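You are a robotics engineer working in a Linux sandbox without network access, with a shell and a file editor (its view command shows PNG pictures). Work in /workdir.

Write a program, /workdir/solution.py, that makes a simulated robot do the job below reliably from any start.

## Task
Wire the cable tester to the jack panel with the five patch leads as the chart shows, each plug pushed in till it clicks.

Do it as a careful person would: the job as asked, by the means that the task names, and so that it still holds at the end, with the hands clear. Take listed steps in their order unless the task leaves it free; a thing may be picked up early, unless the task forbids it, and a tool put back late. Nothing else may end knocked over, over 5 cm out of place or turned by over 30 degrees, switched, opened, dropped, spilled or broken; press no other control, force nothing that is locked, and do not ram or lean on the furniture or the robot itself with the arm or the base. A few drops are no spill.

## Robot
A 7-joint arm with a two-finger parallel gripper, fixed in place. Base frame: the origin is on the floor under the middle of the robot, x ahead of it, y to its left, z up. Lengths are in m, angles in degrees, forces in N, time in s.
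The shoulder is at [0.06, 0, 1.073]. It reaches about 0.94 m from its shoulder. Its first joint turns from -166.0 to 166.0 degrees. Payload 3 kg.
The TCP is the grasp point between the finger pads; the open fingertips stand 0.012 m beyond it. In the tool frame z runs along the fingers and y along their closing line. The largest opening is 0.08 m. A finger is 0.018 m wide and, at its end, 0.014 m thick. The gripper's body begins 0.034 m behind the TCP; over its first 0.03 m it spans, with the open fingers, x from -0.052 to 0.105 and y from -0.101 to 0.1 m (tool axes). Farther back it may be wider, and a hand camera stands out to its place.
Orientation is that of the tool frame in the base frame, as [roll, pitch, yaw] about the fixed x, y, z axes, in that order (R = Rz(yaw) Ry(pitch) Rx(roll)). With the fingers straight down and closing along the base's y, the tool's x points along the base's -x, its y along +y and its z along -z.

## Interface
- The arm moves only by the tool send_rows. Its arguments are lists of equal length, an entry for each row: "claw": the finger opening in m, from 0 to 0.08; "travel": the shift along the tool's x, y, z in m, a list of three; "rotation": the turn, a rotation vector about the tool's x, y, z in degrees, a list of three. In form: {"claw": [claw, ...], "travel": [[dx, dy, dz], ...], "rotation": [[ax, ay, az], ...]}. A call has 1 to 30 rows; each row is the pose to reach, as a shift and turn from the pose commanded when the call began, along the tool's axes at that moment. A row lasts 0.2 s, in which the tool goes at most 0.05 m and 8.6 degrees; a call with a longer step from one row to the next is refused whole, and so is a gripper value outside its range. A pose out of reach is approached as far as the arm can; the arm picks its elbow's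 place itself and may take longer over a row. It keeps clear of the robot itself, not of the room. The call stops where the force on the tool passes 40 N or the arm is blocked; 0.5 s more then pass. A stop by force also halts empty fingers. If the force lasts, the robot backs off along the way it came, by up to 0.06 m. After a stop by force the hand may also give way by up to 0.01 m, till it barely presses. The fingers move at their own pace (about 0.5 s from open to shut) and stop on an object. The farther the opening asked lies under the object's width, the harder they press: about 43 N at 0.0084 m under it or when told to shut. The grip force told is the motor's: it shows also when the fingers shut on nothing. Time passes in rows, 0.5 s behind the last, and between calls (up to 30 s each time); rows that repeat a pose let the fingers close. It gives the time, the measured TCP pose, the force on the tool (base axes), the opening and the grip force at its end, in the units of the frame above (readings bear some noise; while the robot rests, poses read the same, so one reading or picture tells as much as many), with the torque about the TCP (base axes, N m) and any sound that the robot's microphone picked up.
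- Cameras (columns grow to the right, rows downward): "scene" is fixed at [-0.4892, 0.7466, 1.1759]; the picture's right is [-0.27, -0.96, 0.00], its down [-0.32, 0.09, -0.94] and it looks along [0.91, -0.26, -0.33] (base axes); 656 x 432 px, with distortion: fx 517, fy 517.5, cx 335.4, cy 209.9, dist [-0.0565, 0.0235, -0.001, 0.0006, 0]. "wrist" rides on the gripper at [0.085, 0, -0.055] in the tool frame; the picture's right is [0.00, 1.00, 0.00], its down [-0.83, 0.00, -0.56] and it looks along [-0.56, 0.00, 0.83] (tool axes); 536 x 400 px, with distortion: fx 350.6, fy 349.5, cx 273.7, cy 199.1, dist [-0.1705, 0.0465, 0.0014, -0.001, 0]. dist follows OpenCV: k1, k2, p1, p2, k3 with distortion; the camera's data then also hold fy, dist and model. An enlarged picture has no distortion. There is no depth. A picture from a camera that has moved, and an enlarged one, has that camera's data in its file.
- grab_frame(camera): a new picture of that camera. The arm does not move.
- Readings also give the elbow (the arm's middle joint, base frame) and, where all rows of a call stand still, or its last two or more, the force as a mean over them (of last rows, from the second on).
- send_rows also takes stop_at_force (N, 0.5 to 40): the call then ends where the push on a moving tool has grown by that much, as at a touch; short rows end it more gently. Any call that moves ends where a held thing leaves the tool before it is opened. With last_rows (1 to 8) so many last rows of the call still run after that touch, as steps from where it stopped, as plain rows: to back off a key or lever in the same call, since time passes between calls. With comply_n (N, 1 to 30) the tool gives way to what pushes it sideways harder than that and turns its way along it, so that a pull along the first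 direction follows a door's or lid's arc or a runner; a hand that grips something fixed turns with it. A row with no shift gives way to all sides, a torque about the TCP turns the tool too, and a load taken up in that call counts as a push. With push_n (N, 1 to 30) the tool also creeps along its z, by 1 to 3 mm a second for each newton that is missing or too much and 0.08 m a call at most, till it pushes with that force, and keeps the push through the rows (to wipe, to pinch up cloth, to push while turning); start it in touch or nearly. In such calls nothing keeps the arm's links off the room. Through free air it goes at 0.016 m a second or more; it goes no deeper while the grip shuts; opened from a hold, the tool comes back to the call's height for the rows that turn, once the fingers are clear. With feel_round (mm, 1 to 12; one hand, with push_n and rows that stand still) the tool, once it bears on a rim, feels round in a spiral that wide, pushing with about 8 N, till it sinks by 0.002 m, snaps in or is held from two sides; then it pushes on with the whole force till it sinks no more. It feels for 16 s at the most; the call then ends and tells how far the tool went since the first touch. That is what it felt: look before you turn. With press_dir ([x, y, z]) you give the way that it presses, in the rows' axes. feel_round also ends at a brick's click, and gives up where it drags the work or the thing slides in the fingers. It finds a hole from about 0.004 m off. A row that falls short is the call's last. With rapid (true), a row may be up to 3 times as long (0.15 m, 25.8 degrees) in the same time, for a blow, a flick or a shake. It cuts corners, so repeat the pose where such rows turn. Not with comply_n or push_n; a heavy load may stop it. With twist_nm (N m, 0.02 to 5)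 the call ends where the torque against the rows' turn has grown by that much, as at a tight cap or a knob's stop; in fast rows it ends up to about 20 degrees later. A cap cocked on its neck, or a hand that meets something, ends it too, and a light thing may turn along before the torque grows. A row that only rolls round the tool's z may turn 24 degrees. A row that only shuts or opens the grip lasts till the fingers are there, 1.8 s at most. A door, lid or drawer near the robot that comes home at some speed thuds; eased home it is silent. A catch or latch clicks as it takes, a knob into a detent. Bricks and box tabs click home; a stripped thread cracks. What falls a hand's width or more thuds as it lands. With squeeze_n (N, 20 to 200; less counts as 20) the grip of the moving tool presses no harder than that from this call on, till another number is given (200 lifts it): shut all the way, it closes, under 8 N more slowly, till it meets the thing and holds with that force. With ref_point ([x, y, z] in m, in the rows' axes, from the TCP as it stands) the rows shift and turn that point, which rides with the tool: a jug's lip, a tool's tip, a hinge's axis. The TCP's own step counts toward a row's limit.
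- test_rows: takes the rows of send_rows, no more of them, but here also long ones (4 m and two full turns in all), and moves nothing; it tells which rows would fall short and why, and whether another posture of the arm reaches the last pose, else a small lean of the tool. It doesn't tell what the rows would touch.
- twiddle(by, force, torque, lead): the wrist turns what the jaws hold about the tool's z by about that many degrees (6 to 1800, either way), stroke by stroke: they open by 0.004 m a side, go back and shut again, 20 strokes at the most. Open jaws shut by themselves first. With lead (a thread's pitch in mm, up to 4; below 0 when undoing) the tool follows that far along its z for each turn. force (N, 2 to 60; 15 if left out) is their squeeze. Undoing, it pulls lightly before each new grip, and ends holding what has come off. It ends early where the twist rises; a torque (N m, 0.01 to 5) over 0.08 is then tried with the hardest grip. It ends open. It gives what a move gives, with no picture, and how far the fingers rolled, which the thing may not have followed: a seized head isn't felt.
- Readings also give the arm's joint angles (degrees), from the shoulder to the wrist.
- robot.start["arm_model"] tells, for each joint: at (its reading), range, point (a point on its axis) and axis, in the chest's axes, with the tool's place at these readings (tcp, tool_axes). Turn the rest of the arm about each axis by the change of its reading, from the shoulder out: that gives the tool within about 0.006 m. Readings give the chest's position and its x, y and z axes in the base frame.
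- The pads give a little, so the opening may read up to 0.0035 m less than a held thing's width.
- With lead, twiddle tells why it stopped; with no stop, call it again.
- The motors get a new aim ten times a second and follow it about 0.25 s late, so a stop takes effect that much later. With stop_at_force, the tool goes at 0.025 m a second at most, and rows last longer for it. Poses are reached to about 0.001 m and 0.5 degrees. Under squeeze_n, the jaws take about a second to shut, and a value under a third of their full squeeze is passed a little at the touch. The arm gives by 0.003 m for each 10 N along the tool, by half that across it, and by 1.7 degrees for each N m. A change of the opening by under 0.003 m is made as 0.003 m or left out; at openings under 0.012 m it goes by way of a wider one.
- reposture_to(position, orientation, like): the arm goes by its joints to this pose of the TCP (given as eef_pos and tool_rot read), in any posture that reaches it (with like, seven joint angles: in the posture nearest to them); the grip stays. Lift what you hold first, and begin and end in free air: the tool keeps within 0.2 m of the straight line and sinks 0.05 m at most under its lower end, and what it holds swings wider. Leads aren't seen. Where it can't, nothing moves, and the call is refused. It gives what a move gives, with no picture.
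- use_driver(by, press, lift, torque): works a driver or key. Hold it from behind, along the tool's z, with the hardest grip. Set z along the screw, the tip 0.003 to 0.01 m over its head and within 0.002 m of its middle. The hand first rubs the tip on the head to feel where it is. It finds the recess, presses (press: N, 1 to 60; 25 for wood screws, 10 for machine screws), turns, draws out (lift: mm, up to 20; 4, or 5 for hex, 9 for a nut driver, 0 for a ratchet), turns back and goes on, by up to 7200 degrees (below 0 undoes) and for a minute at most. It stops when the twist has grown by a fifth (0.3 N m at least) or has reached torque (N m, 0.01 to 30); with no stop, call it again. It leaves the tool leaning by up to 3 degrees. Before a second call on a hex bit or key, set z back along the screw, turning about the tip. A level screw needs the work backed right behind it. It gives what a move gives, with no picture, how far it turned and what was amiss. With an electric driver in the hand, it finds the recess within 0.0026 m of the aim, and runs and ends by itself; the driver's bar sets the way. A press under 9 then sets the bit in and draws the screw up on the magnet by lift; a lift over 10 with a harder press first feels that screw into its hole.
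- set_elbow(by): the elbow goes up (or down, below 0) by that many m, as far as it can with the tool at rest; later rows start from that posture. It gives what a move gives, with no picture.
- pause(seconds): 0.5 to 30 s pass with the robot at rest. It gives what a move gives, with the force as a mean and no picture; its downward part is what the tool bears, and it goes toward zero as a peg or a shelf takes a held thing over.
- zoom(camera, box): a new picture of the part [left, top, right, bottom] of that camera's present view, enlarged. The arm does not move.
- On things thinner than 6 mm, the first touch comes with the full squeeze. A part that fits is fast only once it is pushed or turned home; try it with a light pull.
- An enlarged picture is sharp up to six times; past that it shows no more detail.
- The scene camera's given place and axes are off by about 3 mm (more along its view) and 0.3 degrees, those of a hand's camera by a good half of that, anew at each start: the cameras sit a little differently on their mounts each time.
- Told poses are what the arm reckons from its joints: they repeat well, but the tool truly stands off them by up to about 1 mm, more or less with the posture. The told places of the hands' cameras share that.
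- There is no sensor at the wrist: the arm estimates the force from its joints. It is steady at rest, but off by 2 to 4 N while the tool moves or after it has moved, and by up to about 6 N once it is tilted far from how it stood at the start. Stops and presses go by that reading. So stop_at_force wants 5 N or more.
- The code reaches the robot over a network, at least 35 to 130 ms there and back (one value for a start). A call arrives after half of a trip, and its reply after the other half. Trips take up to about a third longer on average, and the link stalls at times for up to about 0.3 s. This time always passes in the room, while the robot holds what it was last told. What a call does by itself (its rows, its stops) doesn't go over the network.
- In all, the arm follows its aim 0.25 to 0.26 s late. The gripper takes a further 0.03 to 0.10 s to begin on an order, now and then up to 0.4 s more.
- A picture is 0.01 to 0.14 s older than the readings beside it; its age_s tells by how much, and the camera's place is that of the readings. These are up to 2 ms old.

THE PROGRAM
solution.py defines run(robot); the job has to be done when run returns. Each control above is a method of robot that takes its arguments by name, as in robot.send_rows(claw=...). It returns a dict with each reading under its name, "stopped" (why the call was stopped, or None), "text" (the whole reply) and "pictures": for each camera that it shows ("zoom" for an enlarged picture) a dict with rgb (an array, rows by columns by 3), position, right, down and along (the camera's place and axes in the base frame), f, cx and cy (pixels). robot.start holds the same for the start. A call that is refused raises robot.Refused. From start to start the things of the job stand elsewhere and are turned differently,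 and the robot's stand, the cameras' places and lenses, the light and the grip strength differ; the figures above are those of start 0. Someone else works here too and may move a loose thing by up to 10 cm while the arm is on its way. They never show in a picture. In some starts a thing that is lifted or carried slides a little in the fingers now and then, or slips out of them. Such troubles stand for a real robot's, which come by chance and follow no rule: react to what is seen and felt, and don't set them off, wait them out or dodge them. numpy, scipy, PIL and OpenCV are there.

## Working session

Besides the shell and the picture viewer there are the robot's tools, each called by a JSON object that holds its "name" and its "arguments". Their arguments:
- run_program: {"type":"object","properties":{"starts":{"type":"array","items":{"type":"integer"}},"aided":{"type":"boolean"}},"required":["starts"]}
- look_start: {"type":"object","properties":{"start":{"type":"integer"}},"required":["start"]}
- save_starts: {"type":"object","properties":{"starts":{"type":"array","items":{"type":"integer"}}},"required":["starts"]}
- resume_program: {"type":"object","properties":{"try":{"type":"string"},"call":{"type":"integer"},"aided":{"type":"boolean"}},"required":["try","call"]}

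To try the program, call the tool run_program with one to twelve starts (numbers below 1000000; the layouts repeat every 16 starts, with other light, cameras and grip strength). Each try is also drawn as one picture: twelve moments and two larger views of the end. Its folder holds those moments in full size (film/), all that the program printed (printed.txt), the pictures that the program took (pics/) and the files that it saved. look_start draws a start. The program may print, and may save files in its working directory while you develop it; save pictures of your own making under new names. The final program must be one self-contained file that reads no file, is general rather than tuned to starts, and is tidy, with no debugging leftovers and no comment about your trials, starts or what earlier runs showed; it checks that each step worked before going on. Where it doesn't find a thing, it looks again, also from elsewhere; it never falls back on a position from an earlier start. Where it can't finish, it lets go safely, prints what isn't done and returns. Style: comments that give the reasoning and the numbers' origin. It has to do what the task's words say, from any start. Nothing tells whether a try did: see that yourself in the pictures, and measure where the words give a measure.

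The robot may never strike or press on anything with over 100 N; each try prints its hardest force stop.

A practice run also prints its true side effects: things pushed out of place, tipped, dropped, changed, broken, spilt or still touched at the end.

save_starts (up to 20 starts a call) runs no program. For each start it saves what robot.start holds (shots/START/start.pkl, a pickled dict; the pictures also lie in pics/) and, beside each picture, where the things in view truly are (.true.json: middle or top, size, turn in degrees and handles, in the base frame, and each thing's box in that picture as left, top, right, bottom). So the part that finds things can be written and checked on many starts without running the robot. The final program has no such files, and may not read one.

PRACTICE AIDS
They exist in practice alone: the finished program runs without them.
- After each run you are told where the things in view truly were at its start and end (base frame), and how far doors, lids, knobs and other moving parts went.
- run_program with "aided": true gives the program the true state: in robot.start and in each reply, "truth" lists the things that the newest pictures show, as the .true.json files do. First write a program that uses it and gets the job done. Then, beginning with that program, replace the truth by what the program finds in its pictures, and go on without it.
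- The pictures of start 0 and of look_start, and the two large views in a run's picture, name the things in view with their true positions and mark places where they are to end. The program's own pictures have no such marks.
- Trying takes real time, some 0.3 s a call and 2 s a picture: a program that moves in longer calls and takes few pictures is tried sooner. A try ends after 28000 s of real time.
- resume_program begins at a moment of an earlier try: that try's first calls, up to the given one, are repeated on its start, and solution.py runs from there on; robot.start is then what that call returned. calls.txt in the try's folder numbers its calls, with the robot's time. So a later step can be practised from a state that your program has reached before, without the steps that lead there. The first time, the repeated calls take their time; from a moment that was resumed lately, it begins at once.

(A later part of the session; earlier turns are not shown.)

View /workdir/pics/t.png

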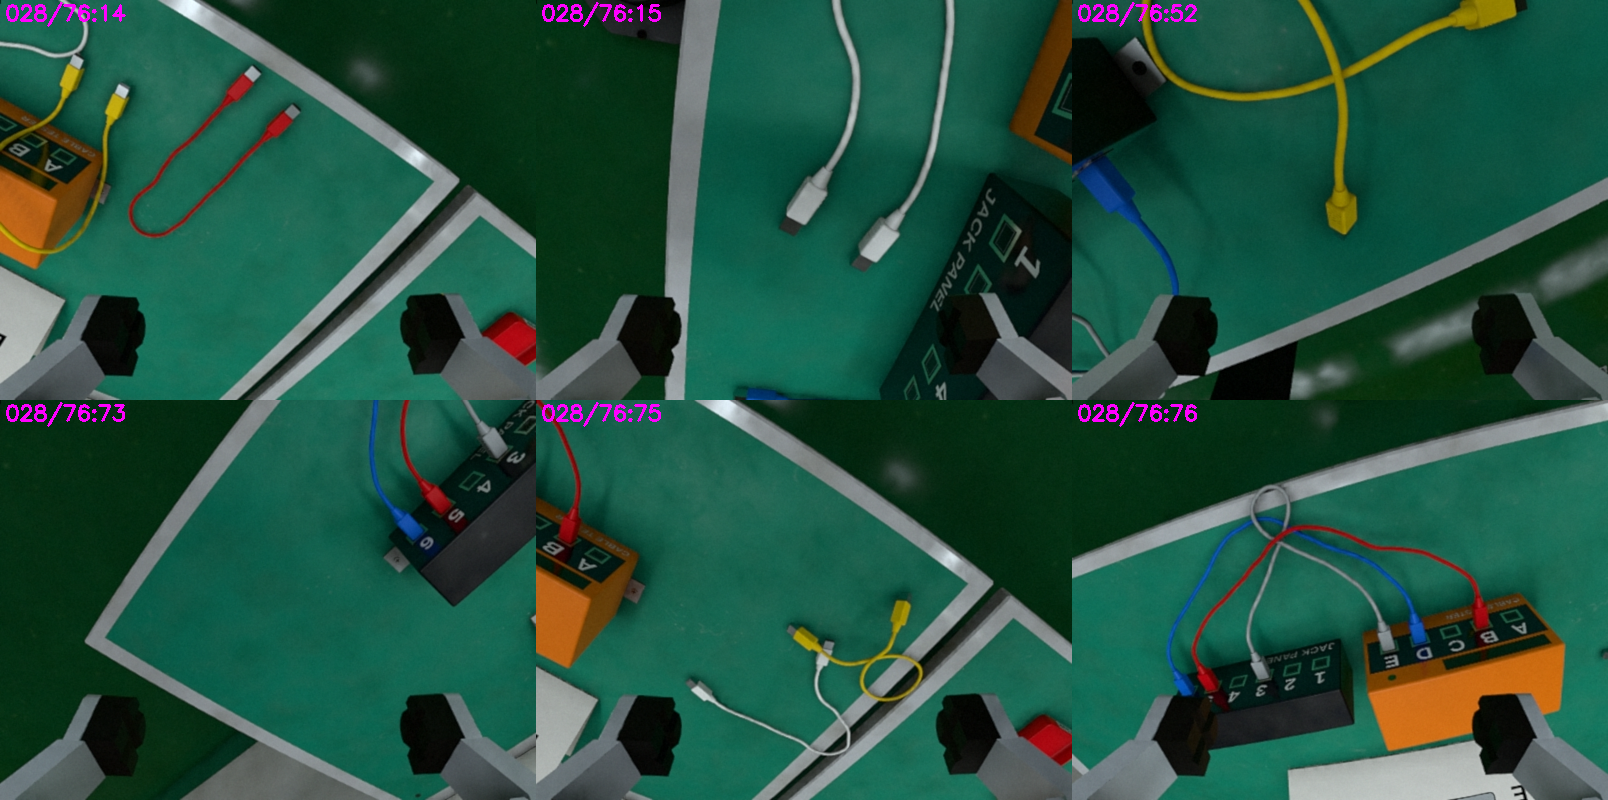

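```bash
cd /workdir && wc -l dev/p*.py && cat mk.sh
```

```text
  198 dev/p1_geom.py
  213 dev/p2_arm.py
  104 dev/p3_boxes.py
   74 dev/p4_plan.py
  223 dev/p5_see.py
  105 dev/p6_chart.py
  325 dev/p7_choose.py
  429 dev/p8_job.py
 1671 total
#!/bin/sh
# ./mk.sh [extra dev files...] : solution.py = p1..p8 + extras
cd /workdir; cat dev/p[1-9]_*.py > dev/lib.py; cat dev/lib.py > solution.py
for f in "$@"; do cat dev/$f.py >> solution.py; done
python -m py_compile solution.py
```

```bash
cd /workdir && cat dev/p1_geom.py dev/p2_arm.py
```

```text
import collections
import contextlib
import itertools

import cv2
import numpy as np
from scipy import ndimage
from scipy.optimize import least_squares, linear_sum_assignment
from scipy.spatial.transform import Rotation

UP = np.array([0.0, 0.0, 1.0])
GRAIN = 12.0  # grey levels added before a ratio, so that dark noise is no edge


# ---------------------------------------------------------------- geometry

def unit(v):
    v = np.asarray(v, float)
    return v / np.linalg.norm(v, axis=-1, keepdims=True)


def wrap(angle):
    """An angle in degrees, brought into -180..180."""
    return (angle + 180.0) % 360.0 - 180.0


def level(heading):
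    """The horizontal unit vector with this heading."""
    return np.array([np.cos(np.radians(heading)), np.sin(np.radians(heading)), 0.0])


def heading_of(v):
    return float(np.degrees(np.arctan2(v[1], v[0])))


def turned(heading, pitch=0.0, roll=0.0):
    """Axes (x ahead, y left, z up) at a heading; a positive pitch raises x."""
    return Rotation.from_euler("ZYX", [heading, -pitch, roll], degrees=True).as_matrix()


def tool_axes(heading, tilt=0.0, roll=0.0):
    """The hand pointing down, its camera trailing behind `heading`.

    A positive tilt swings the fingertips forward, so the hand leans back.
    """
    return turned(heading, 0.0, roll) @ turned(0.0, tilt) @ np.diag([-1.0, 1.0, -1.0])


def grid(*ranges):
    """All combinations of the values in `ranges`, one to a row."""
    return np.stack(np.meshgrid(*ranges, indexing="ij"), -1).reshape(-1, len(ranges))


def span(half, step):
    """Values from -half to half, zero among them."""
    n = int(round(half / step))
    return np.arange(-n, n + 1) * step


def along(a, b, n):
    """n points spread evenly from a to b."""
    return np.linspace(np.asarray(a, float), np.asarray(b, float), n)


class View:
    """A picture with its camera model; `shift` corrects the camera's place."""

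    def __init__(self, picture, shift=(0.0, 0.0, 0.0)):
        self.rgb = np.ascontiguousarray(picture["rgb"])
        self.origin = np.asarray(picture["position"], float) + shift
        self.axes = np.array([picture["right"], picture["down"], picture["along"]], float)
        self.focal = np.array([picture["f"], picture.get("fy", picture["f"])], float)
        self.centre = np.array([picture["cx"], picture["cy"]], float)
        self.dist = np.asarray(picture.get("dist", np.zeros(5)), float)
        self.size = np.array(self.rgb.shape[1::-1])
        self.colour = cv2.GaussianBlur(self.rgb.astype(np.float32), (0, 0), 0.7)
        self.grey = self.colour.mean(2)
        # On a log scale an edge has the same contrast in light and in shade.
        self.bright = np.log(self.grey + GRAIN)

    def project(self, points):
        c = (np.asarray(points, float) - self.origin) @ self.axes.T
        depth = np.maximum(c[..., 2], 1e-6)
        x, y = c[..., 0] / depth, c[..., 1] / depth
        k1, k2, p1, p2, k3 = self.dist
        # Far outside the picture the lens polynomial would fold back into it.
        r2 = np.minimum(x * x + y * y, 1.5)
        radial = 1 + r2 * (k1 + r2 * (k2 + r2 * k3))
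        xy = np.clip(x * y, -1.0, 1.0)
        u = x * radial + 2 * p1 * xy + p2 * (r2 + 2 * np.minimum(x * x, 1.5))
        v = y * radial + 2 * p2 * xy + p1 * (r2 + 2 * np.minimum(y * y, 1.5))
        return np.stack([u, v], -1) * self.focal + self.centre

    def ray(self, pixels):
        pixels = np.asarray(pixels, float)
        matrix = np.array([[self.focal[0], 0, self.centre[0]],
                           [0, self.focal[1], self.centre[1]], [0, 0, 1.0]])
        flat = cv2.undistortPoints(pixels.reshape(-1, 1, 2), matrix, self.dist)
        return flat.reshape(pixels.shape) @ self.axes[:2] + self.axes[2]

    def at_height(self, pixels, z):
        d = self.ray(pixels)
        return self.origin + d * (z - self.origin[2]) / d[..., 2:]

    def shows(self, pixels, margin=2):
        return ((pixels >= margin) & (pixels <= self.size - 1 - margin)).all(-1)

    def sample(self, layer, pixels):
        """A layer's values at any array of pixels, interpolated."""
        flat = np.clip(pixels.reshape(-1, 2), -5, 5000).astype(np.float32)
        # remap takes at most 32767 columns, so the list is folded into rows.
        folded = np.resize(flat, (len(flat) // 1024 + 1, 1024, 2))
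        values = cv2.remap(layer, folded, None, cv2.INTER_LINEAR,
                           borderMode=cv2.BORDER_REPLICATE)
        values = values.reshape(-1, *layer.shape[2:])[:len(flat)]
        return values.reshape(*pixels.shape[:-1], *layer.shape[2:])


# ------------------------------------------------------------ edge fitting

class Outline:
    """Points on a thing's edges, in its own axes.

    Each has a tangent and a direction across the edge, toward the bright side
    where one side is known to be brighter.
    """

    def __init__(self, segments, spacing):
        points, tangents, across, group = [], [], [], []
        for index, (a, b, side) in enumerate(segments):
            step = np.subtract(b, a)
            n = max(2, int(round(np.linalg.norm(step) / spacing)))
            points.append(along(a, b, n))
            tangents.append(np.tile(unit(step), (n, 1)))
            across.append(np.tile(unit(side), (n, 1)))
            group += [index] * n
        self.points, self.tangents, self.across = map(np.vstack, (points, tangents, across))
        self.group = np.array(group)

    def seen_in(self, view, origin, axes):
        """The points' pixels and the edges' unit normals there."""
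        world = origin + self.points @ axes.T
        pixels = view.project(world)
        tangent = unit(view.project(world + 1e-4 * self.tangents @ axes.T) - pixels + 1e-12)
        normal = np.stack([-tangent[:, 1], tangent[:, 0]], -1)
        side = view.project(world + 1e-4 * self.across @ axes.T) - pixels
        return pixels, normal * np.where((normal * side).sum(1) < 0, -1.0, 1.0)[:, None]


def find_edges(view, pixels, normals, reach, least):
    """Where, within `reach` pixels along each normal, the picture brightens most.

    `least` is the smallest relative step that counts. The place itself comes
    from the plain values, as a log scale would pull it toward the dark side.
    """
    steps = span(reach + 1.5, 0.5)
    profile = view.sample(view.grey, pixels[:, None] + normals[:, None] * steps[:, None])
    slope = profile[:, 4:] - profile[:, :-4]
    best = np.argmax(slope[:, 1:-1], 1) + 1
    rows = np.arange(len(pixels))
    before, peak, after = (slope[rows, best + k] for k in (-1, 0, 1))
    good = (peak > least * (profile[rows, best] + GRAIN)) & (peak >= before) & (peak >= after)
    fine = np.clip(0.5 * (before - after) / (before - 2 * peak + after - 1e-9), -0.5, 0.5)
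    return (pixels + normals * (steps[best + 2] + 0.5 * fine)[:, None],
            good & view.shows(pixels, reach + 2))


def fit_outline(view, outline, pose_of, start, spread, reaches, usable=None, least=0.12):
    """Move an outline onto the picture's edges.

    pose_of turns the parameters into (origin, axes); `spread` is how far each
    may be expected to lie from `start`. Returns the parameters and, for each
    point, whether it ended within 0.7 pixels of an edge.
    """
    start, spread = np.asarray(start, float), np.asarray(spread, float)
    scaled = np.zeros(len(start))
    for reach in reaches:
        pixels, normals = outline.seen_in(view, *pose_of(start + scaled * spread))
        edges, good = find_edges(view, pixels, normals, reach, least)
        if usable is not None:
            good &= usable

        def misses(s):
            origin, axes = pose_of(start + s * spread)
            return ((view.project(origin + outline.points @ axes.T) - edges) * normals).sum(1)

        scaled = least_squares(lambda s: np.r_[misses(s)[good], 0.3 * s], scaled, loss="cauchy",
                               f_scale=max(0.3, reach / 6), diff_step=None, max_nfev=20).x
    return start + scaled * spread, good & (np.abs(misses(scaled)) < 0.7)


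def edge_scores(view, outline, origins, axes, width):
    """How well the outline lies on brightening edges, for many origins at once."""
    _, normals = outline.seen_in(view, origins.mean(0), axes)
    pixels = view.project(origins[:, None] + outline.points @ axes.T)
    step = (view.sample(view.bright, pixels + width * normals)
            - view.sample(view.bright, pixels - width * normals))
    return (np.clip(step, -0.4, 0.4) * view.shows(pixels)).mean(1)


# ----------------------------------------------------------------- the arm

SHOULDER = np.array([0.06, 0.0, 1.073])
CAMERA_PLACE = np.array([0.085, 0.0, -0.055])  # tool axes, from the robot's data
CAMERA_SLANT = 34.3                            # degrees between its view and the fingers
OPEN = 0.08
# From the arm's model: the wrist's centre lies 0.207 m behind the TCP and gets
# 0.79 m from the shoulder. The twist is the last joint's range, less a margin.
WRIST_BACK, WRIST_REACH = 0.207, 0.79
TWIST_RANGE = (-112.0, 205.0)


class Trouble(Exception):
    """A step did not work out; the message says which."""


class Pose:
    """A pose of the hand. Its heading is never wrapped, so it also tells the
    way round that the wrist has to turn."""

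    def __init__(self, position, heading, tilt=0.0, roll=0.0):
        self.position = np.array(position, float)
        self.heading, self.tilt, self.roll = float(heading), float(tilt), float(roll)

    @property
    def axes(self):
        return tool_axes(self.heading, self.tilt, self.roll)

    @property
    def twist(self):
        """The heading against the arm's own; the last joint follows this."""
        return self.heading - heading_of(self.position - SHOULDER)

    @property
    def reach_left(self):
        """How much farther the arm could stretch; none where the wrist cannot turn so."""
        if not TWIST_RANGE[0] < self.twist < TWIST_RANGE[1]:
            return -np.inf
        return WRIST_REACH - np.linalg.norm(self.position - WRIST_BACK * self.axes[:, 2] - SHOULDER)

    def unwound(self):
        """The same pose with the heading that lies best in the wrist's range."""
        off = self.twist - np.mean(TWIST_RANGE)
        return Pose(self.position, self.heading + wrap(off) - off, self.tilt, self.roll)

    def pulled_in(self, nearest, farthest):
        """The pose moved, if need be, to between these distances from the robot's axis."""
        out = (self.position - SHOULDER) * (1, 1, 0)
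        return self.shifted(unit(out) * np.clip(np.linalg.norm(out), nearest, farthest) - out)

    def shifted(self, by):
        return Pose(self.position + by, self.heading, self.tilt, self.roll)

    def at_height(self, z):
        return self.shifted((z - self.position[2]) * UP)

    def near(self, other, distance, angle):
        off = Rotation.from_matrix(self.axes.T @ other.axes).magnitude()
        return np.linalg.norm(other.position - self.position) < distance and np.degrees(off) < angle

    def toward(self, other, share):
        mix = lambda a, b: a + share * (b - a)
        return Pose(mix(self.position, other.position), mix(self.heading, other.heading),
                    mix(self.tilt, other.tilt), mix(self.roll, other.roll))


def steps_between(a, b, step, turn):
    """Poses from a (left out) to b, at most `step` m and `turn` degrees apart."""
    angle = abs(b.heading - a.heading) + abs(b.tilt - a.tilt) + abs(b.roll - a.roll)
    n = int(np.ceil(max(np.linalg.norm(b.position - a.position) / step, angle / turn, 1e-6)))
    return [a.toward(b, (k + 1) / n) for k in range(n)]


def round_the_base(a, b):
    """Way points from a to b on an arc round the robot, which a chord might graze."""
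    polar = lambda p: np.array([np.hypot(*(p - SHOULDER)[:2]), heading_of(p - SHOULDER)])
    first, last = polar(a.position), polar(b.position)
    n = int(abs(last[1] - first[1]) // 15) + 1
    way = [a.toward(b, (k + 1) / n) for k in range(n)]
    for pose, (radius, bearing) in zip(way, along(first, last, n + 1)[1:]):
        pose.position[:2] = (SHOULDER + radius * level(bearing))[:2]
    return way


def camera_pose(target, heading, distance, tilt=0.0):
    """The pose from which the hand's camera looks straight at `target`."""
    axes = tool_axes(heading, tilt)
    slant = np.radians(CAMERA_SLANT)
    seen = CAMERA_PLACE + distance * np.array([-np.sin(slant), 0.0, np.cos(slant)])
    return Pose(target - axes @ seen, heading, tilt).unwound()


def bearing_of(point):
    return heading_of(point - SHOULDER)


class Arm:
    """The robot's controls, in terms of poses in the base frame."""

    def __init__(self, robot):
        self.robot = robot
        self.pose = None
        self.camera_shift = np.zeros(3)  # tool axes
        self.take(robot.start)
        self.claw = min(self.width, OPEN)

    def take(self, reply):
        """Keep the readings of a reply."""
        self.reply = reply
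        self.axes = Rotation.from_euler("xyz", reply["tool_rot"], degrees=True).as_matrix()
        self.force = np.array(reply["wrist_force"], float)
        self.width = float(reply["width"])
        position = np.array(reply["eef_pos"], float)
        heading, roll, dip = Rotation.from_matrix(
            self.axes @ np.diag([-1.0, 1.0, -1.0])).as_euler("ZXY", degrees=True)
        # The last joint says how many turns the heading holds.
        rough = heading_of(position - SHOULDER) - reply["joint angles"][6]
        self.pose = Pose(position, rough + wrap(heading - rough), -dip, roll)

    def rows(self, poses):
        travel = [(self.axes.T @ (p.position - self.pose.position)).tolist() for p in poses]
        rotation = [Rotation.from_matrix(self.axes.T @ p.axes).as_rotvec(degrees=True).tolist()
                    for p in poses]
        return {"claw": [self.claw] * len(poses), "travel": travel, "rotation": rotation}

    def move(self, *way, step=0.04, turn=8.0, **options):
        """Go through the poses of `way`. False if the arm was stopped or fell short."""
        poses = []
        for a, b in zip((self.pose,) + way, way):
            poses += steps_between(a, b, step, turn)
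        while poses:
            # A rotation vector ends at half a turn, so a call stays well under that.
            n = sum(1 for _ in itertools.takewhile(
                lambda p: abs(p.heading - self.pose.heading) < 150, poses[:28]))
            part, poses = poses[:n], poses[n:]
            part = steps_between(self.pose, part[0], 0.048, 8.4) + part[1:]
            self.take(self.robot.send_rows(**self.rows(part), **options))
            if self.reply["stopped"] or not self.pose.near(part[-1], 0.006, 3.0):
                return False
        return True

    def can_reach(self, *way):
        poses = []
        for a, b in zip((self.pose,) + way, way):
            poses += steps_between(a, b, 1.0, 80.0)
        return "every row is in reach" in self.robot.test_rows(**self.rows(poses))["text"]

    def travel(self, pose):
        """Go round the robot to a pose high over the bench."""
        if not self.move(*round_the_base(self.pose, pose)):
            self.reposture(pose)

    def unwind(self):
        """Where the wrist or the shoulder is almost straight, the arm winds up its
        third and fifth joints; left so, it would soon run into a joint's limit."""
        joints = self.reply["joint angles"]
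        if max(abs(joints[2]), abs(joints[4])) > 25:
            self.reposture(self.pose)

    def reposture(self, pose):
        """Go to a pose by the joints, with the elbow up and the arm in one plane."""
        try:
            self.take(self.robot.reposture_to(
                position=pose.position.tolist(),
                orientation=Rotation.from_matrix(pose.axes).as_euler("xyz", degrees=True).tolist(),
                like=[bearing_of(pose.position), 0, 0, 130, 0, 50, -pose.twist]))
        except self.robot.Refused:
            pass  # the next step starts from where the hand stands, and checks its own end

    def push(self, direction, force, spiral):
        """Creep ahead and feel for a hole; True if something clicked."""
        self.take(self.robot.send_rows(**self.rows([self.pose] * 3), push_n=force, feel_round=spiral,
                                       press_dir=(self.axes.T @ direction).tolist()))
        return "snap" in self.reply["text"]

    def settle(self, pose, within=0.0005):
        """Take out the millimetre by which a move misses its pose."""
        for _ in range(2):
            if not self.pose.near(pose, within, 0.4):
                self.move(pose)

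    def set_claw(self, claw):
        self.claw = min(claw, OPEN)
        self.take(self.robot.send_rows(**self.rows([self.pose] * 3)))

    def look(self):
        picture = self.robot.grab_frame(camera="wrist")["pictures"]["wrist"]
        return View(picture, self.axes @ self.camera_shift)

    def calibrate(self):
        """Find how the camera sits on its mount, from the fingers in its picture.

        Each black pad meets its grey finger in two straight edges that show
        against any background (their places were measured in pictures).
        """
        edges = []
        for side in (-1, 1):
            back, top = side * (self.width / 2 + 0.00944), side * (self.width / 2 + 0.008)
            edges += [((0.0087, back, -0.0026), (0.0087, back, 0.0094), (0, side, 0)),
                      ((0.0047, top, -0.0046), (-0.0063, top, -0.0046), (0, side, 0))]
        outline, view = Outline(edges, 0.0005), self.look()
        offsets = grid(*[span(0.006, 0.00075)] * 3)
        scores = edge_scores(view, outline, self.pose.position + offsets @ self.axes.T,
                             self.axes, 2.0)
        offset, met = fit_outline(view, outline,
                                  lambda q: (self.pose.position + self.axes @ q, self.axes),
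                                  offsets[scores.argmax()], [0.003] * 3, (4, 2, 2))
        if met.mean() < 0.85:
            return False
        self.camera_shift -= offset
        return True
```

```bash
cd /workdir && cat dev/p3_boxes.py dev/p4_plan.py dev/p5_see.py
```

```text
# ---------------------------------------------------- tester and jack panel

BENCH_Z = 0.74       # the bench's height; the touch at each grip makes up for a misfit
JACK_HEIGHT = 0.044  # of the jacks' middles over the bench
JACK_PITCH = 0.036


class Box:
    """The tester or the panel. Its origin is amid the row of jacks, on the
    front of their bezels; x goes into the box and y to the left. The sizes
    were measured in rectified pictures."""

    def __init__(self, name, jacks, half_width, depth, top):
        self.name, self.half_width, self.depth, self.top = name, half_width, depth, top
        self.offsets = (np.arange(jacks)[::-1] - (jacks - 1) / 2) * JACK_PITCH
        self.origin, self.heading = None, None
        edges = []
        for y in self.offsets:
            # A bezel is a bright ring, 21.1 x 19.7 mm outside and 15.9 x 14.6 inside.
            for a, b, bright in ((0.01055, 0.00985, -1), (0.00793, 0.00728, 1)):
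                for k in (-1, 1):
                    edges += [((0, y + k * a, -0.8 * b), (0, y + k * a, 0.8 * b), (0, k * bright, 0)),
                              ((0, y - 0.8 * a, k * b), (0, y + 0.8 * a, k * b), (0, 0, k * bright))]
        self.bezels = Outline(edges, 0.003)

    @property
    def axes(self):
        return turned(self.heading)

    def point(self, x=0.0, y=0.0, z=0.0):
        return self.origin + self.axes @ (x, y, z)

    def local(self, points):
        return (points - self.origin) @ self.axes

    def jack(self, index):
        return self.point(y=self.offsets[index])

    def blocks(self):
        """The case and the strip by which it is screwed down, as (origin, axes, low, high)."""
        w, d = self.half_width + 0.002, self.depth
        return [(self.origin, self.axes, np.array(low), np.array(high)) for low, high in (
            ((0.0, -w, -JACK_HEIGHT), (d, w, self.top)),
            ((d / 2 - 0.016, -w - 0.018, -JACK_HEIGHT), (d / 2 + 0.016, w + 0.018, -0.04)))]

    def search(self, view, offsets, turns, width):
        """Go to the best of these shifts (own axes) and turns; gives its score."""
        origins = self.origin + offsets @ self.axes.T
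        scores = np.array([edge_scores(view, self.bezels, origins, turned(self.heading + t), width)
                           for t in turns])
        t, k = np.unravel_index(scores.argmax(), scores.shape)
        self.origin, self.heading = origins[k], self.heading + turns[t]
        return scores.max()

    def fit(self, view):
        """Settle on the bezels in a picture; gives the share met of each jack's edges."""
        self.search(view, grid(span(0.004, 0.001), span(0.003, 0.001), span(0.003, 0.001)),
                    span(2, 1), 1.0)
        found, met = fit_outline(view, self.bezels, lambda q: (q[:3], turned(q[3])),
                                 np.r_[self.origin, self.heading], [0.003] * 3 + [2.0], (2, 1.5, 1.5))
        self.origin, self.heading = found[:3], found[3]
        return met.reshape(len(self.offsets), -1).mean(1)


def orange_in(view):
    hue, saturation, value = cv2.split(cv2.cvtColor(view.colour / 255, cv2.COLOR_RGB2HSV))
    return (hue > 10) & (hue < 37) & (saturation > 0.6) & (value > 0.2)


def tester_glimpse(view):
    """The middle of the largest orange thing on the bench within reach, or None."""
    mask = cv2.morphologyEx(orange_in(view).astype(np.uint8), cv2.MORPH_OPEN, np.ones((5, 5)))
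    count, _, stats, middles = cv2.connectedComponentsWithStats(mask)
    for k in 1 + np.argsort(-stats[1:, cv2.CC_STAT_AREA]):
        if stats[k, cv2.CC_STAT_AREA] > 300 and view.ray(middles[k])[2] < 0:
            place = view.at_height(middles[k], BENCH_Z + 0.07)
            if np.hypot(*(place - SHOULDER)[:2]) < 0.95:
                return place
    return None


def place_tester(tester, view, rough):
    """A first pose for the tester, from its orange top and front."""
    w, d, top = tester.half_width, tester.depth, tester.top
    orange = np.vstack([grid([0.008, d - 0.008], span(w - 0.008, 0.023), [top]),
                        grid([0.0], span(w - 0.008, 0.023), [-0.035])])
    other = np.vstack([grid([d + 0.008], span(w, 0.025), [top]),
                       grid([0.03, 0.06, 0.09], [-w - 0.012, w + 0.012], [top]),
                       grid([0.0], span(w - 0.01, 0.0225), [-0.008, 0.026, -JACK_HEIGHT - 0.01])])
    layer = cv2.GaussianBlur(orange_in(view).astype(np.float32), (0, 0), 2.5)
    facing = heading_of(rough - SHOULDER)
    best = -np.inf
    for heading in facing + span(75, 3):
        axes = turned(heading)
        origins = (rough * (1, 1, 0) + grid(span(0.06, 0.005), span(0.06, 0.005), [0.0])
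                   + (BENCH_Z + JACK_HEIGHT) * UP - axes[:, 0] * d / 2)
        shown = lambda points: view.sample(
            layer, view.project(origins[:, None] + points @ axes.T)).mean(1)
        scores = shown(orange) - shown(other)
        if scores.max() > best:
            best, tester.origin, tester.heading = scores.max(), origins[scores.argmax()], heading
    return best


# ------------------------------------------------------ plugs and the hand

# A plug's own axes start amid its body; x runs toward the nose. Sizes were
# measured in close pictures.
BODY = np.array([0.013, 0.007, 0.0065])  # half length, half width, half height
NOSE_END, BOOT_END = 0.0265, -0.0245
# The TCP on a plug: the pads leave 6.5 mm of the body's front free, and end 2 mm over the bench.
GRIP_AT = np.array([-0.007, 0.0, 0.0105])
# Held by its 14 mm sides a plug reads 13.3 to 13.8 mm, by its 13 mm faces a
# millimetre less, and by two edges up to 19 mm.
HELD_FLAT, HELD_AT_ALL, HELD_CORD = (0.0129, 0.015), (0.011, 0.0195), (0.001, 0.007)


class Plug:
    def __init__(self, colour, middle, heading, score=1.0):
        self.colour, self.middle = colour, np.array(middle, float)
        self.heading, self.score = float(heading), score
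        self.shine = 0.0  # its brightness against the mat

    @property
    def axes(self):
        return turned(self.heading)


class Grip:
    """A way to hold a plug by its sides. The hand leans toward the cord, with
    its camera over the cord (facing 0) or over the nose (facing 180)."""

    def __init__(self, facing, lean, higher=0.0):
        self.facing, self.lean, self.place = facing, lean, GRIP_AT + higher * UP

    def pose(self, middle, heading, pitch=0.0, roll=0.0):
        way = -1 if self.facing else 1
        return Pose(middle + turned(heading, pitch, roll) @ self.place, heading + self.facing,
                    way * (self.lean + pitch), way * roll)


def block(low, high, step=0.012):
    """Points that fill a block."""
    return grid(*[np.linspace(a, b, int(np.ceil((b - a) / step)) + 1) for a, b in zip(low, high)])


# The hand above its fingers, in tool axes: body, the block at its back, camera
# with stalk, and the wrist's flange.
HAND = np.vstack([block((-0.022, -0.103, -0.05), (0.022, 0.103, -0.034)),
                  block((-0.031, -0.103, -0.11), (0.031, 0.103, -0.055), 0.02),
                  block((-0.052, -0.018, -0.082), (-0.028, 0.018, -0.0445)),
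                  block((0.03, -0.012, -0.1), (0.073, 0.012, -0.075)),
                  grid([0.073], span(0.024, 0.012), [-0.0625]),
                  grid([0.095], span(0.024, 0.012), [-0.0485]),
                  grid([0.108], span(0.024, 0.012), [-0.0685]),
                  block((-0.06, -0.06, -0.22), (0.06, 0.06, -0.115), 0.03)])


def finger_points(claw):
    one = np.vstack([block((-0.009, claw / 2, -0.005), (0.009, claw / 2 + 0.0145, 0.0125), 0.006),
                     block((-0.011, claw / 2, -0.034), (0.011, claw / 2 + 0.026, -0.016))])
    return np.vstack([one, one * (1, -1, 1)])


def gap_to(points, origin, axes, low, high):
    """The least distance from the points to a block with its own axes."""
    local = (points - origin) @ axes
    return np.linalg.norm(np.maximum(np.maximum(low - local, local - high), 0), axis=1).min()


def room_for(pose, claw, blocks):
    """How near the hand would come to the blocks; the bench counts for all but the fingers."""
    hand = pose.position + HAND @ pose.axes.T
    fingers = pose.position + finger_points(claw) @ pose.axes.T
    return min([hand[:, 2].min() - BENCH_Z]
               + [gap_to(np.vstack([hand, fingers]), *b) for b in blocks])


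# ---------------------------------------------------- leads in the pictures

UNSEEN, MAT, OTHER, RED, YELLOW, BLUE, WHITE, GREY = range(8)
NAMES = {RED: "red", YELLOW: "yellow", BLUE: "blue", WHITE: "white", GREY: "grey"}
# In the green channel a grey plug is 1.35 to 1.55 times as bright as the mat
# round it, whatever the light, and a white one about twice.
WHITE_OVER_MAT = 1.65


def classify(colour):
    """A label for each pixel, and its brightness against the mat nearby."""
    hue, saturation, value = cv2.split(cv2.cvtColor(colour / 255, cv2.COLOR_RGB2HSV))
    labels = np.full(hue.shape, OTHER, np.uint8)
    lit = value > 0.08
    labels[lit & (hue > 120) & (hue < 188) & (saturation > 0.36)] = MAT
    labels[lit & (np.abs(wrap(hue)) < 16) & (saturation > 0.4)] = RED
    labels[lit & (hue > 33) & (hue < 75) & (saturation > 0.42)] = YELLOW
    labels[lit & (hue > 197) & (hue < 245) & (saturation > 0.42)] = BLUE
    mat = cv2.erode((labels == MAT).astype(np.float32), np.ones((3, 3)))
    # The floor is green too, but far darker than the mat.
    green = colour[..., 1]
    mat *= green > 0.6 * np.percentile(green[mat > 0], 75) if mat.any() else 0
    nearby = lambda layer: cv2.blur(cv2.blur(layer, (41, 41)), (41, 41)) + 1e-6
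    ratio = green * nearby(mat) / nearby(mat * green + 1e-3)
    ratio[green > 245] = 2.0  # only white outshines the camera's range
    pale = (labels == OTHER) & (saturation <= 0.4) & (ratio > 0.7)
    labels[pale] = np.where(cv2.dilate(ratio, np.ones((3, 3))) > WHITE_OVER_MAT, WHITE, GREY)[pale]
    return labels, ratio


def alike(labels, colour):
    """Where labels have this colour. White and grey count as one, as single
    pixels do not tell them apart."""
    return labels >= WHITE if colour >= WHITE else labels == colour


def cover(layer, pixels, value):
    """Paint the convex hull of the pixels."""
    hull = cv2.convexHull(np.round(16 * np.clip(pixels, -2000, 2000)).astype(np.int32))
    cv2.fillConvexPoly(layer, hull, value, shift=4)


def tube(x, radius):
    turns = np.linspace(0, 2 * np.pi, 8, endpoint=False)
    return np.c_[np.full(8, x), radius * np.cos(turns), radius * np.sin(turns)]


# The convex parts of a plug: body (its edges are rounded), boot, the first of the cord.
PLASTIC = [grid([-0.0127, 0.0127], [-0.0067, 0.0067], [-0.006, 0.006]),
           np.vstack([tube(-0.013, 0.005), tube(BOOT_END, 0.003)]),
           np.vstack([tube(BOOT_END, 0.002), tube(BOOT_END - 0.006, 0.002)])]
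NOSE = grid([0.013, NOSE_END - 0.001], [-0.0058, 0.0058], [-0.004, 0.004])
CELL = 0.00075  # m to a cell of the patches in which plugs are matched
STENCIL = 48    # cells from a stencil's middle to its rim
LEAST_SCORE = 0.6  # a clear plug gives 0.8 to 0.9, a shapeless blot about 0.5


def stencil(heading, slope, pale):
    """Weights for a plug's colour and for the mat; a perfect silhouette sums to 1.

    The silhouette is cast, along a line of sight with this slope, on the level
    of the plug's axis. The nose is a mirror: it may look like a pale plug, but
    never like the mat.
    """
    def cast(*parts):
        layer = np.zeros((2 * STENCIL + 1,) * 2, np.uint8)
        for part in parts:
            points = part @ turned(heading).T
            cover(layer, (points[:, :2] - slope * points[:, 2:]) / CELL + STENCIL, 1)
        return layer

    # The nose hides those parts of the body that are lower than its own top.
    nose_top = NOSE[:, 2].max()
    plastic = cast(*PLASTIC) & ~cast(NOSE) | cast(np.maximum(PLASTIC[0], (-1, -1, nose_top)))
    whole = cast(*PLASTIC, NOSE)
    cord = cast(np.vstack([tube(BOOT_END, 0.002), tube(BOOT_END - 0.012, 0.0035)]))
    round_it = cv2.dilate(whole, cv2.getStructuringElement(cv2.MORPH_ELLIPSE, (11, 11)))
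    round_it[((whole if pale else plastic) | cord) > 0] = 0
    nose = cast(NOSE[NOSE[:, 2] == nose_top]) & ~plastic
    return np.float32(np.dstack([plastic / plastic.sum() - round_it / round_it.sum(),
                                 -1.0 * pale * nose / plastic.sum()]))


class Sight:
    """A picture of the bench with a label for each pixel. `hulls` are the sets
    of points whose insides hide the bench: the boxes and the fingers."""

    def __init__(self, view, hulls):
        self.view = view
        self.all_labels, self.ratio = classify(view.colour)
        self.labels = self.all_labels.copy()
        self.mat_level = np.percentile(view.colour[..., 1] * (self.labels == MAT), 80)
        for points in hulls:
            cover(self.labels, view.project(points), UNSEEN)

    def labels_at(self, points, off_the_bench=False):
        pixels = self.view.project(points)
        column, row = np.moveaxis(np.clip(pixels + 0.5, 0, self.view.size - 1).astype(int), -1, 0)
        labels = self.all_labels if off_the_bench else self.labels
        return np.where(self.view.shows(pixels, 0), labels[row, column], UNSEEN)

    def slope_to(self, point):
        ray = point - self.view.origin
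        return ray[:2] / ray[2]

    def layer(self, colour):
        return np.float32(alike(self.labels, colour))

    def match(self, colour, near, headings, reach):
        """The plug that fits best within `reach` of a point."""
        cells = int(reach / CELL) + STENCIL
        patch = near + grid(*[np.arange(-cells, cells + 1) * CELL] * 2, [0.0])[:, (1, 0, 2)]
        layers = np.dstack([self.layer(colour), self.layer(MAT)])
        shown = self.view.sample(layers, self.view.project(patch)).reshape(2 * cells + 1, -1, 2)
        scores = np.array([cv2.matchTemplate(shown, stencil(h, self.slope_to(near), colour >= WHITE),
                                             cv2.TM_CCORR) for h in headings])
        k, row, column = np.unravel_index(scores.argmax(), scores.shape)
        shift = (np.array([column, row]) - cells + STENCIL) * CELL
        return Plug(colour, near + np.r_[shift, 0.0], headings[k], scores.max())

    def thick_spots(self, colour):
        """Places on the bench where the colour is far thicker than a cord."""
        view, spots = self.view, []
        thick = cv2.distanceTransform(np.uint8(self.layer(colour)), cv2.DIST_L2, 5)
        peaks = np.argwhere((thick > 2) & (thick == cv2.dilate(thick, np.ones((5, 5)))))
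        for row, column in sorted(peaks, key=lambda p: -thick[tuple(p)]):
            place = view.at_height((column, row), BENCH_Z + BODY[2])
            radius = thick[row, column] * (place - view.origin) @ view.axes[2] / view.focal[0]
            if 0.0045 < radius < 0.016 and all(np.linalg.norm(place - s) > 0.012 for s in spots):
                spots.append(place)
        return spots

    def cord_behind(self, plug):
        """How much of the first 2 cm of cord shows behind a plug, from 0 to 1."""
        fan = grid(np.arange(-0.03, -0.051, -0.004), span(0.4, 0.025), [0.0])
        fan[:, 1] *= fan[:, 0] + 0.015
        shown = self.view.sample(self.layer(plug.colour),
                                 self.view.project(plug.middle + fan @ plug.axes.T))
        return shown.reshape(6, -1).max(1).mean()

    def plug_near(self, colour, place):
        """The plug at a thick spot, or None."""
        rough = self.match(colour, place, np.arange(0, 360, 15.0), 0.016)
        if rough.score < LEAST_SCORE - 0.1:
            return None
        # A pale plug's nose looks much like its boot; the cord tells them apart.
        plug = max((self.match(colour, rough.middle, rough.heading + turn + span(12, 2), 0.005)
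                    for turn in (0, 180)), key=lambda p: p.score + 0.2 * self.cord_behind(p))
        # Half a plug may fit the wrong way round, so all of it has to show.
        ends = plug.middle + grid([-0.032, 0.0, 0.032], [-0.005, 0.005], [0.0]) @ plug.axes.T
        if plug.score < LEAST_SCORE or (self.labels_at(ends) == UNSEEN).any():
            return None
        top = plug.middle + grid(span(0.008, 0.002), span(0.003, 0.0015), [0.005]) @ plug.axes.T
        plug.shine = float(np.median(self.view.sample(self.ratio, self.view.project(top))))
        if colour >= WHITE:
            plug.colour = WHITE if plug.shine > WHITE_OVER_MAT else GREY
        return plug

    def plugs(self, wanted):
        """The plugs in this picture at places for which `wanted` holds."""
        found = [self.plug_near(colour, place) for colour in (RED, YELLOW, BLUE, WHITE)
                 for place in self.thick_spots(colour) if wanted(place)]
        return [plug for plug in found if plug]


class Plan:
    """The bench from above, in the tester's axes, out of several sights."""

    STEP = 0.002

    def __init__(self, tester, sights):
        self.tester = tester
        xs, ys = np.arange(-0.3, 0.3, self.STEP), np.arange(-0.85, 0.65, self.STEP)
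        self.corner = np.array([xs[0], ys[0]])
        points = tester.origin + grid(xs, ys, [0.003 - JACK_HEIGHT]) @ tester.axes.T
        labels, best = np.zeros(len(points), np.uint8), np.full(len(points), np.inf)
        for sight in sights:
            shown = sight.labels_at(points)
            away = np.linalg.norm(points - sight.view.origin, axis=1)
            take = (shown != UNSEEN) & (away < best)
            labels[take], best[take] = shown[take], away[take]
        self.labels, self.points = labels.reshape(len(xs), len(ys)), points.reshape(len(xs), len(ys), 3)

        def mat_between(values, strip, low, high):
            # The mat ends at the rim: 1 cm, so more than a cord, with hardly any of it.
            share = (strip == MAT).sum(1) / np.maximum((strip != UNSEEN).sum(1), 1)
            rim = values[ndimage.binary_opening(share < 0.2, np.ones(5))]
            return (rim[rim < low].max(initial=values[0]), rim[rim > high].min(initial=values[-1]))

        self.front = mat_between(xs, self.labels[:, np.abs(ys + 0.12) < 0.4], -0.08, 0.0)[0]
        self.ends = mat_between(ys, self.labels[(xs > self.front) & (xs < 0.1)].T, -0.42, 0.16)
        # The rim is as pale as a lead, and a few cells by themselves are a speck.
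        leads = (self.labels >= RED) & ((self.labels < WHITE) | (self.inside(self.points) > 0.008))
        parts, _ = ndimage.label(leads, np.ones((3, 3)))
        self.leads = self.labels * (leads & (np.bincount(parts.ravel())[parts] > 12))

    def inside(self, points):
        """How far points lie inside the mat's front and ends."""
        x, y, _ = np.moveaxis(self.tester.local(points), -1, 0)
        return np.minimum(x - self.front, np.minimum(y - self.ends[0], self.ends[1] - y))

    def at(self, layer, points):
        cells = np.round((self.tester.local(points)[..., :2] - self.corner) / self.STEP).astype(int)
        return layer[tuple(np.moveaxis(np.clip(cells, 0, np.array(layer.shape) - 1), -1, 0))]

    def room(self, own, noses):
        """For each cell, how far it is to a lead other than the one of this colour.
        Its plugs' metal noses are named, as they look like bits of a pale lead."""
        others = (self.leads > 0) & ~ndimage.binary_dilation(self.leads == own, iterations=2)
        for nose in noses:
            others &= np.linalg.norm(self.points - nose, axis=2) > 0.016
        return ndimage.distance_transform_edt(~others) * self.STEP


def distinct(plugs):
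    """The best of each plug's sightings, best first."""
    kept = []
    for plug in sorted(plugs, key=lambda p: -p.score):
        if all(np.linalg.norm(plug.middle - k.middle) > 0.012 for k in kept):
            kept.append(plug)
    return kept
```

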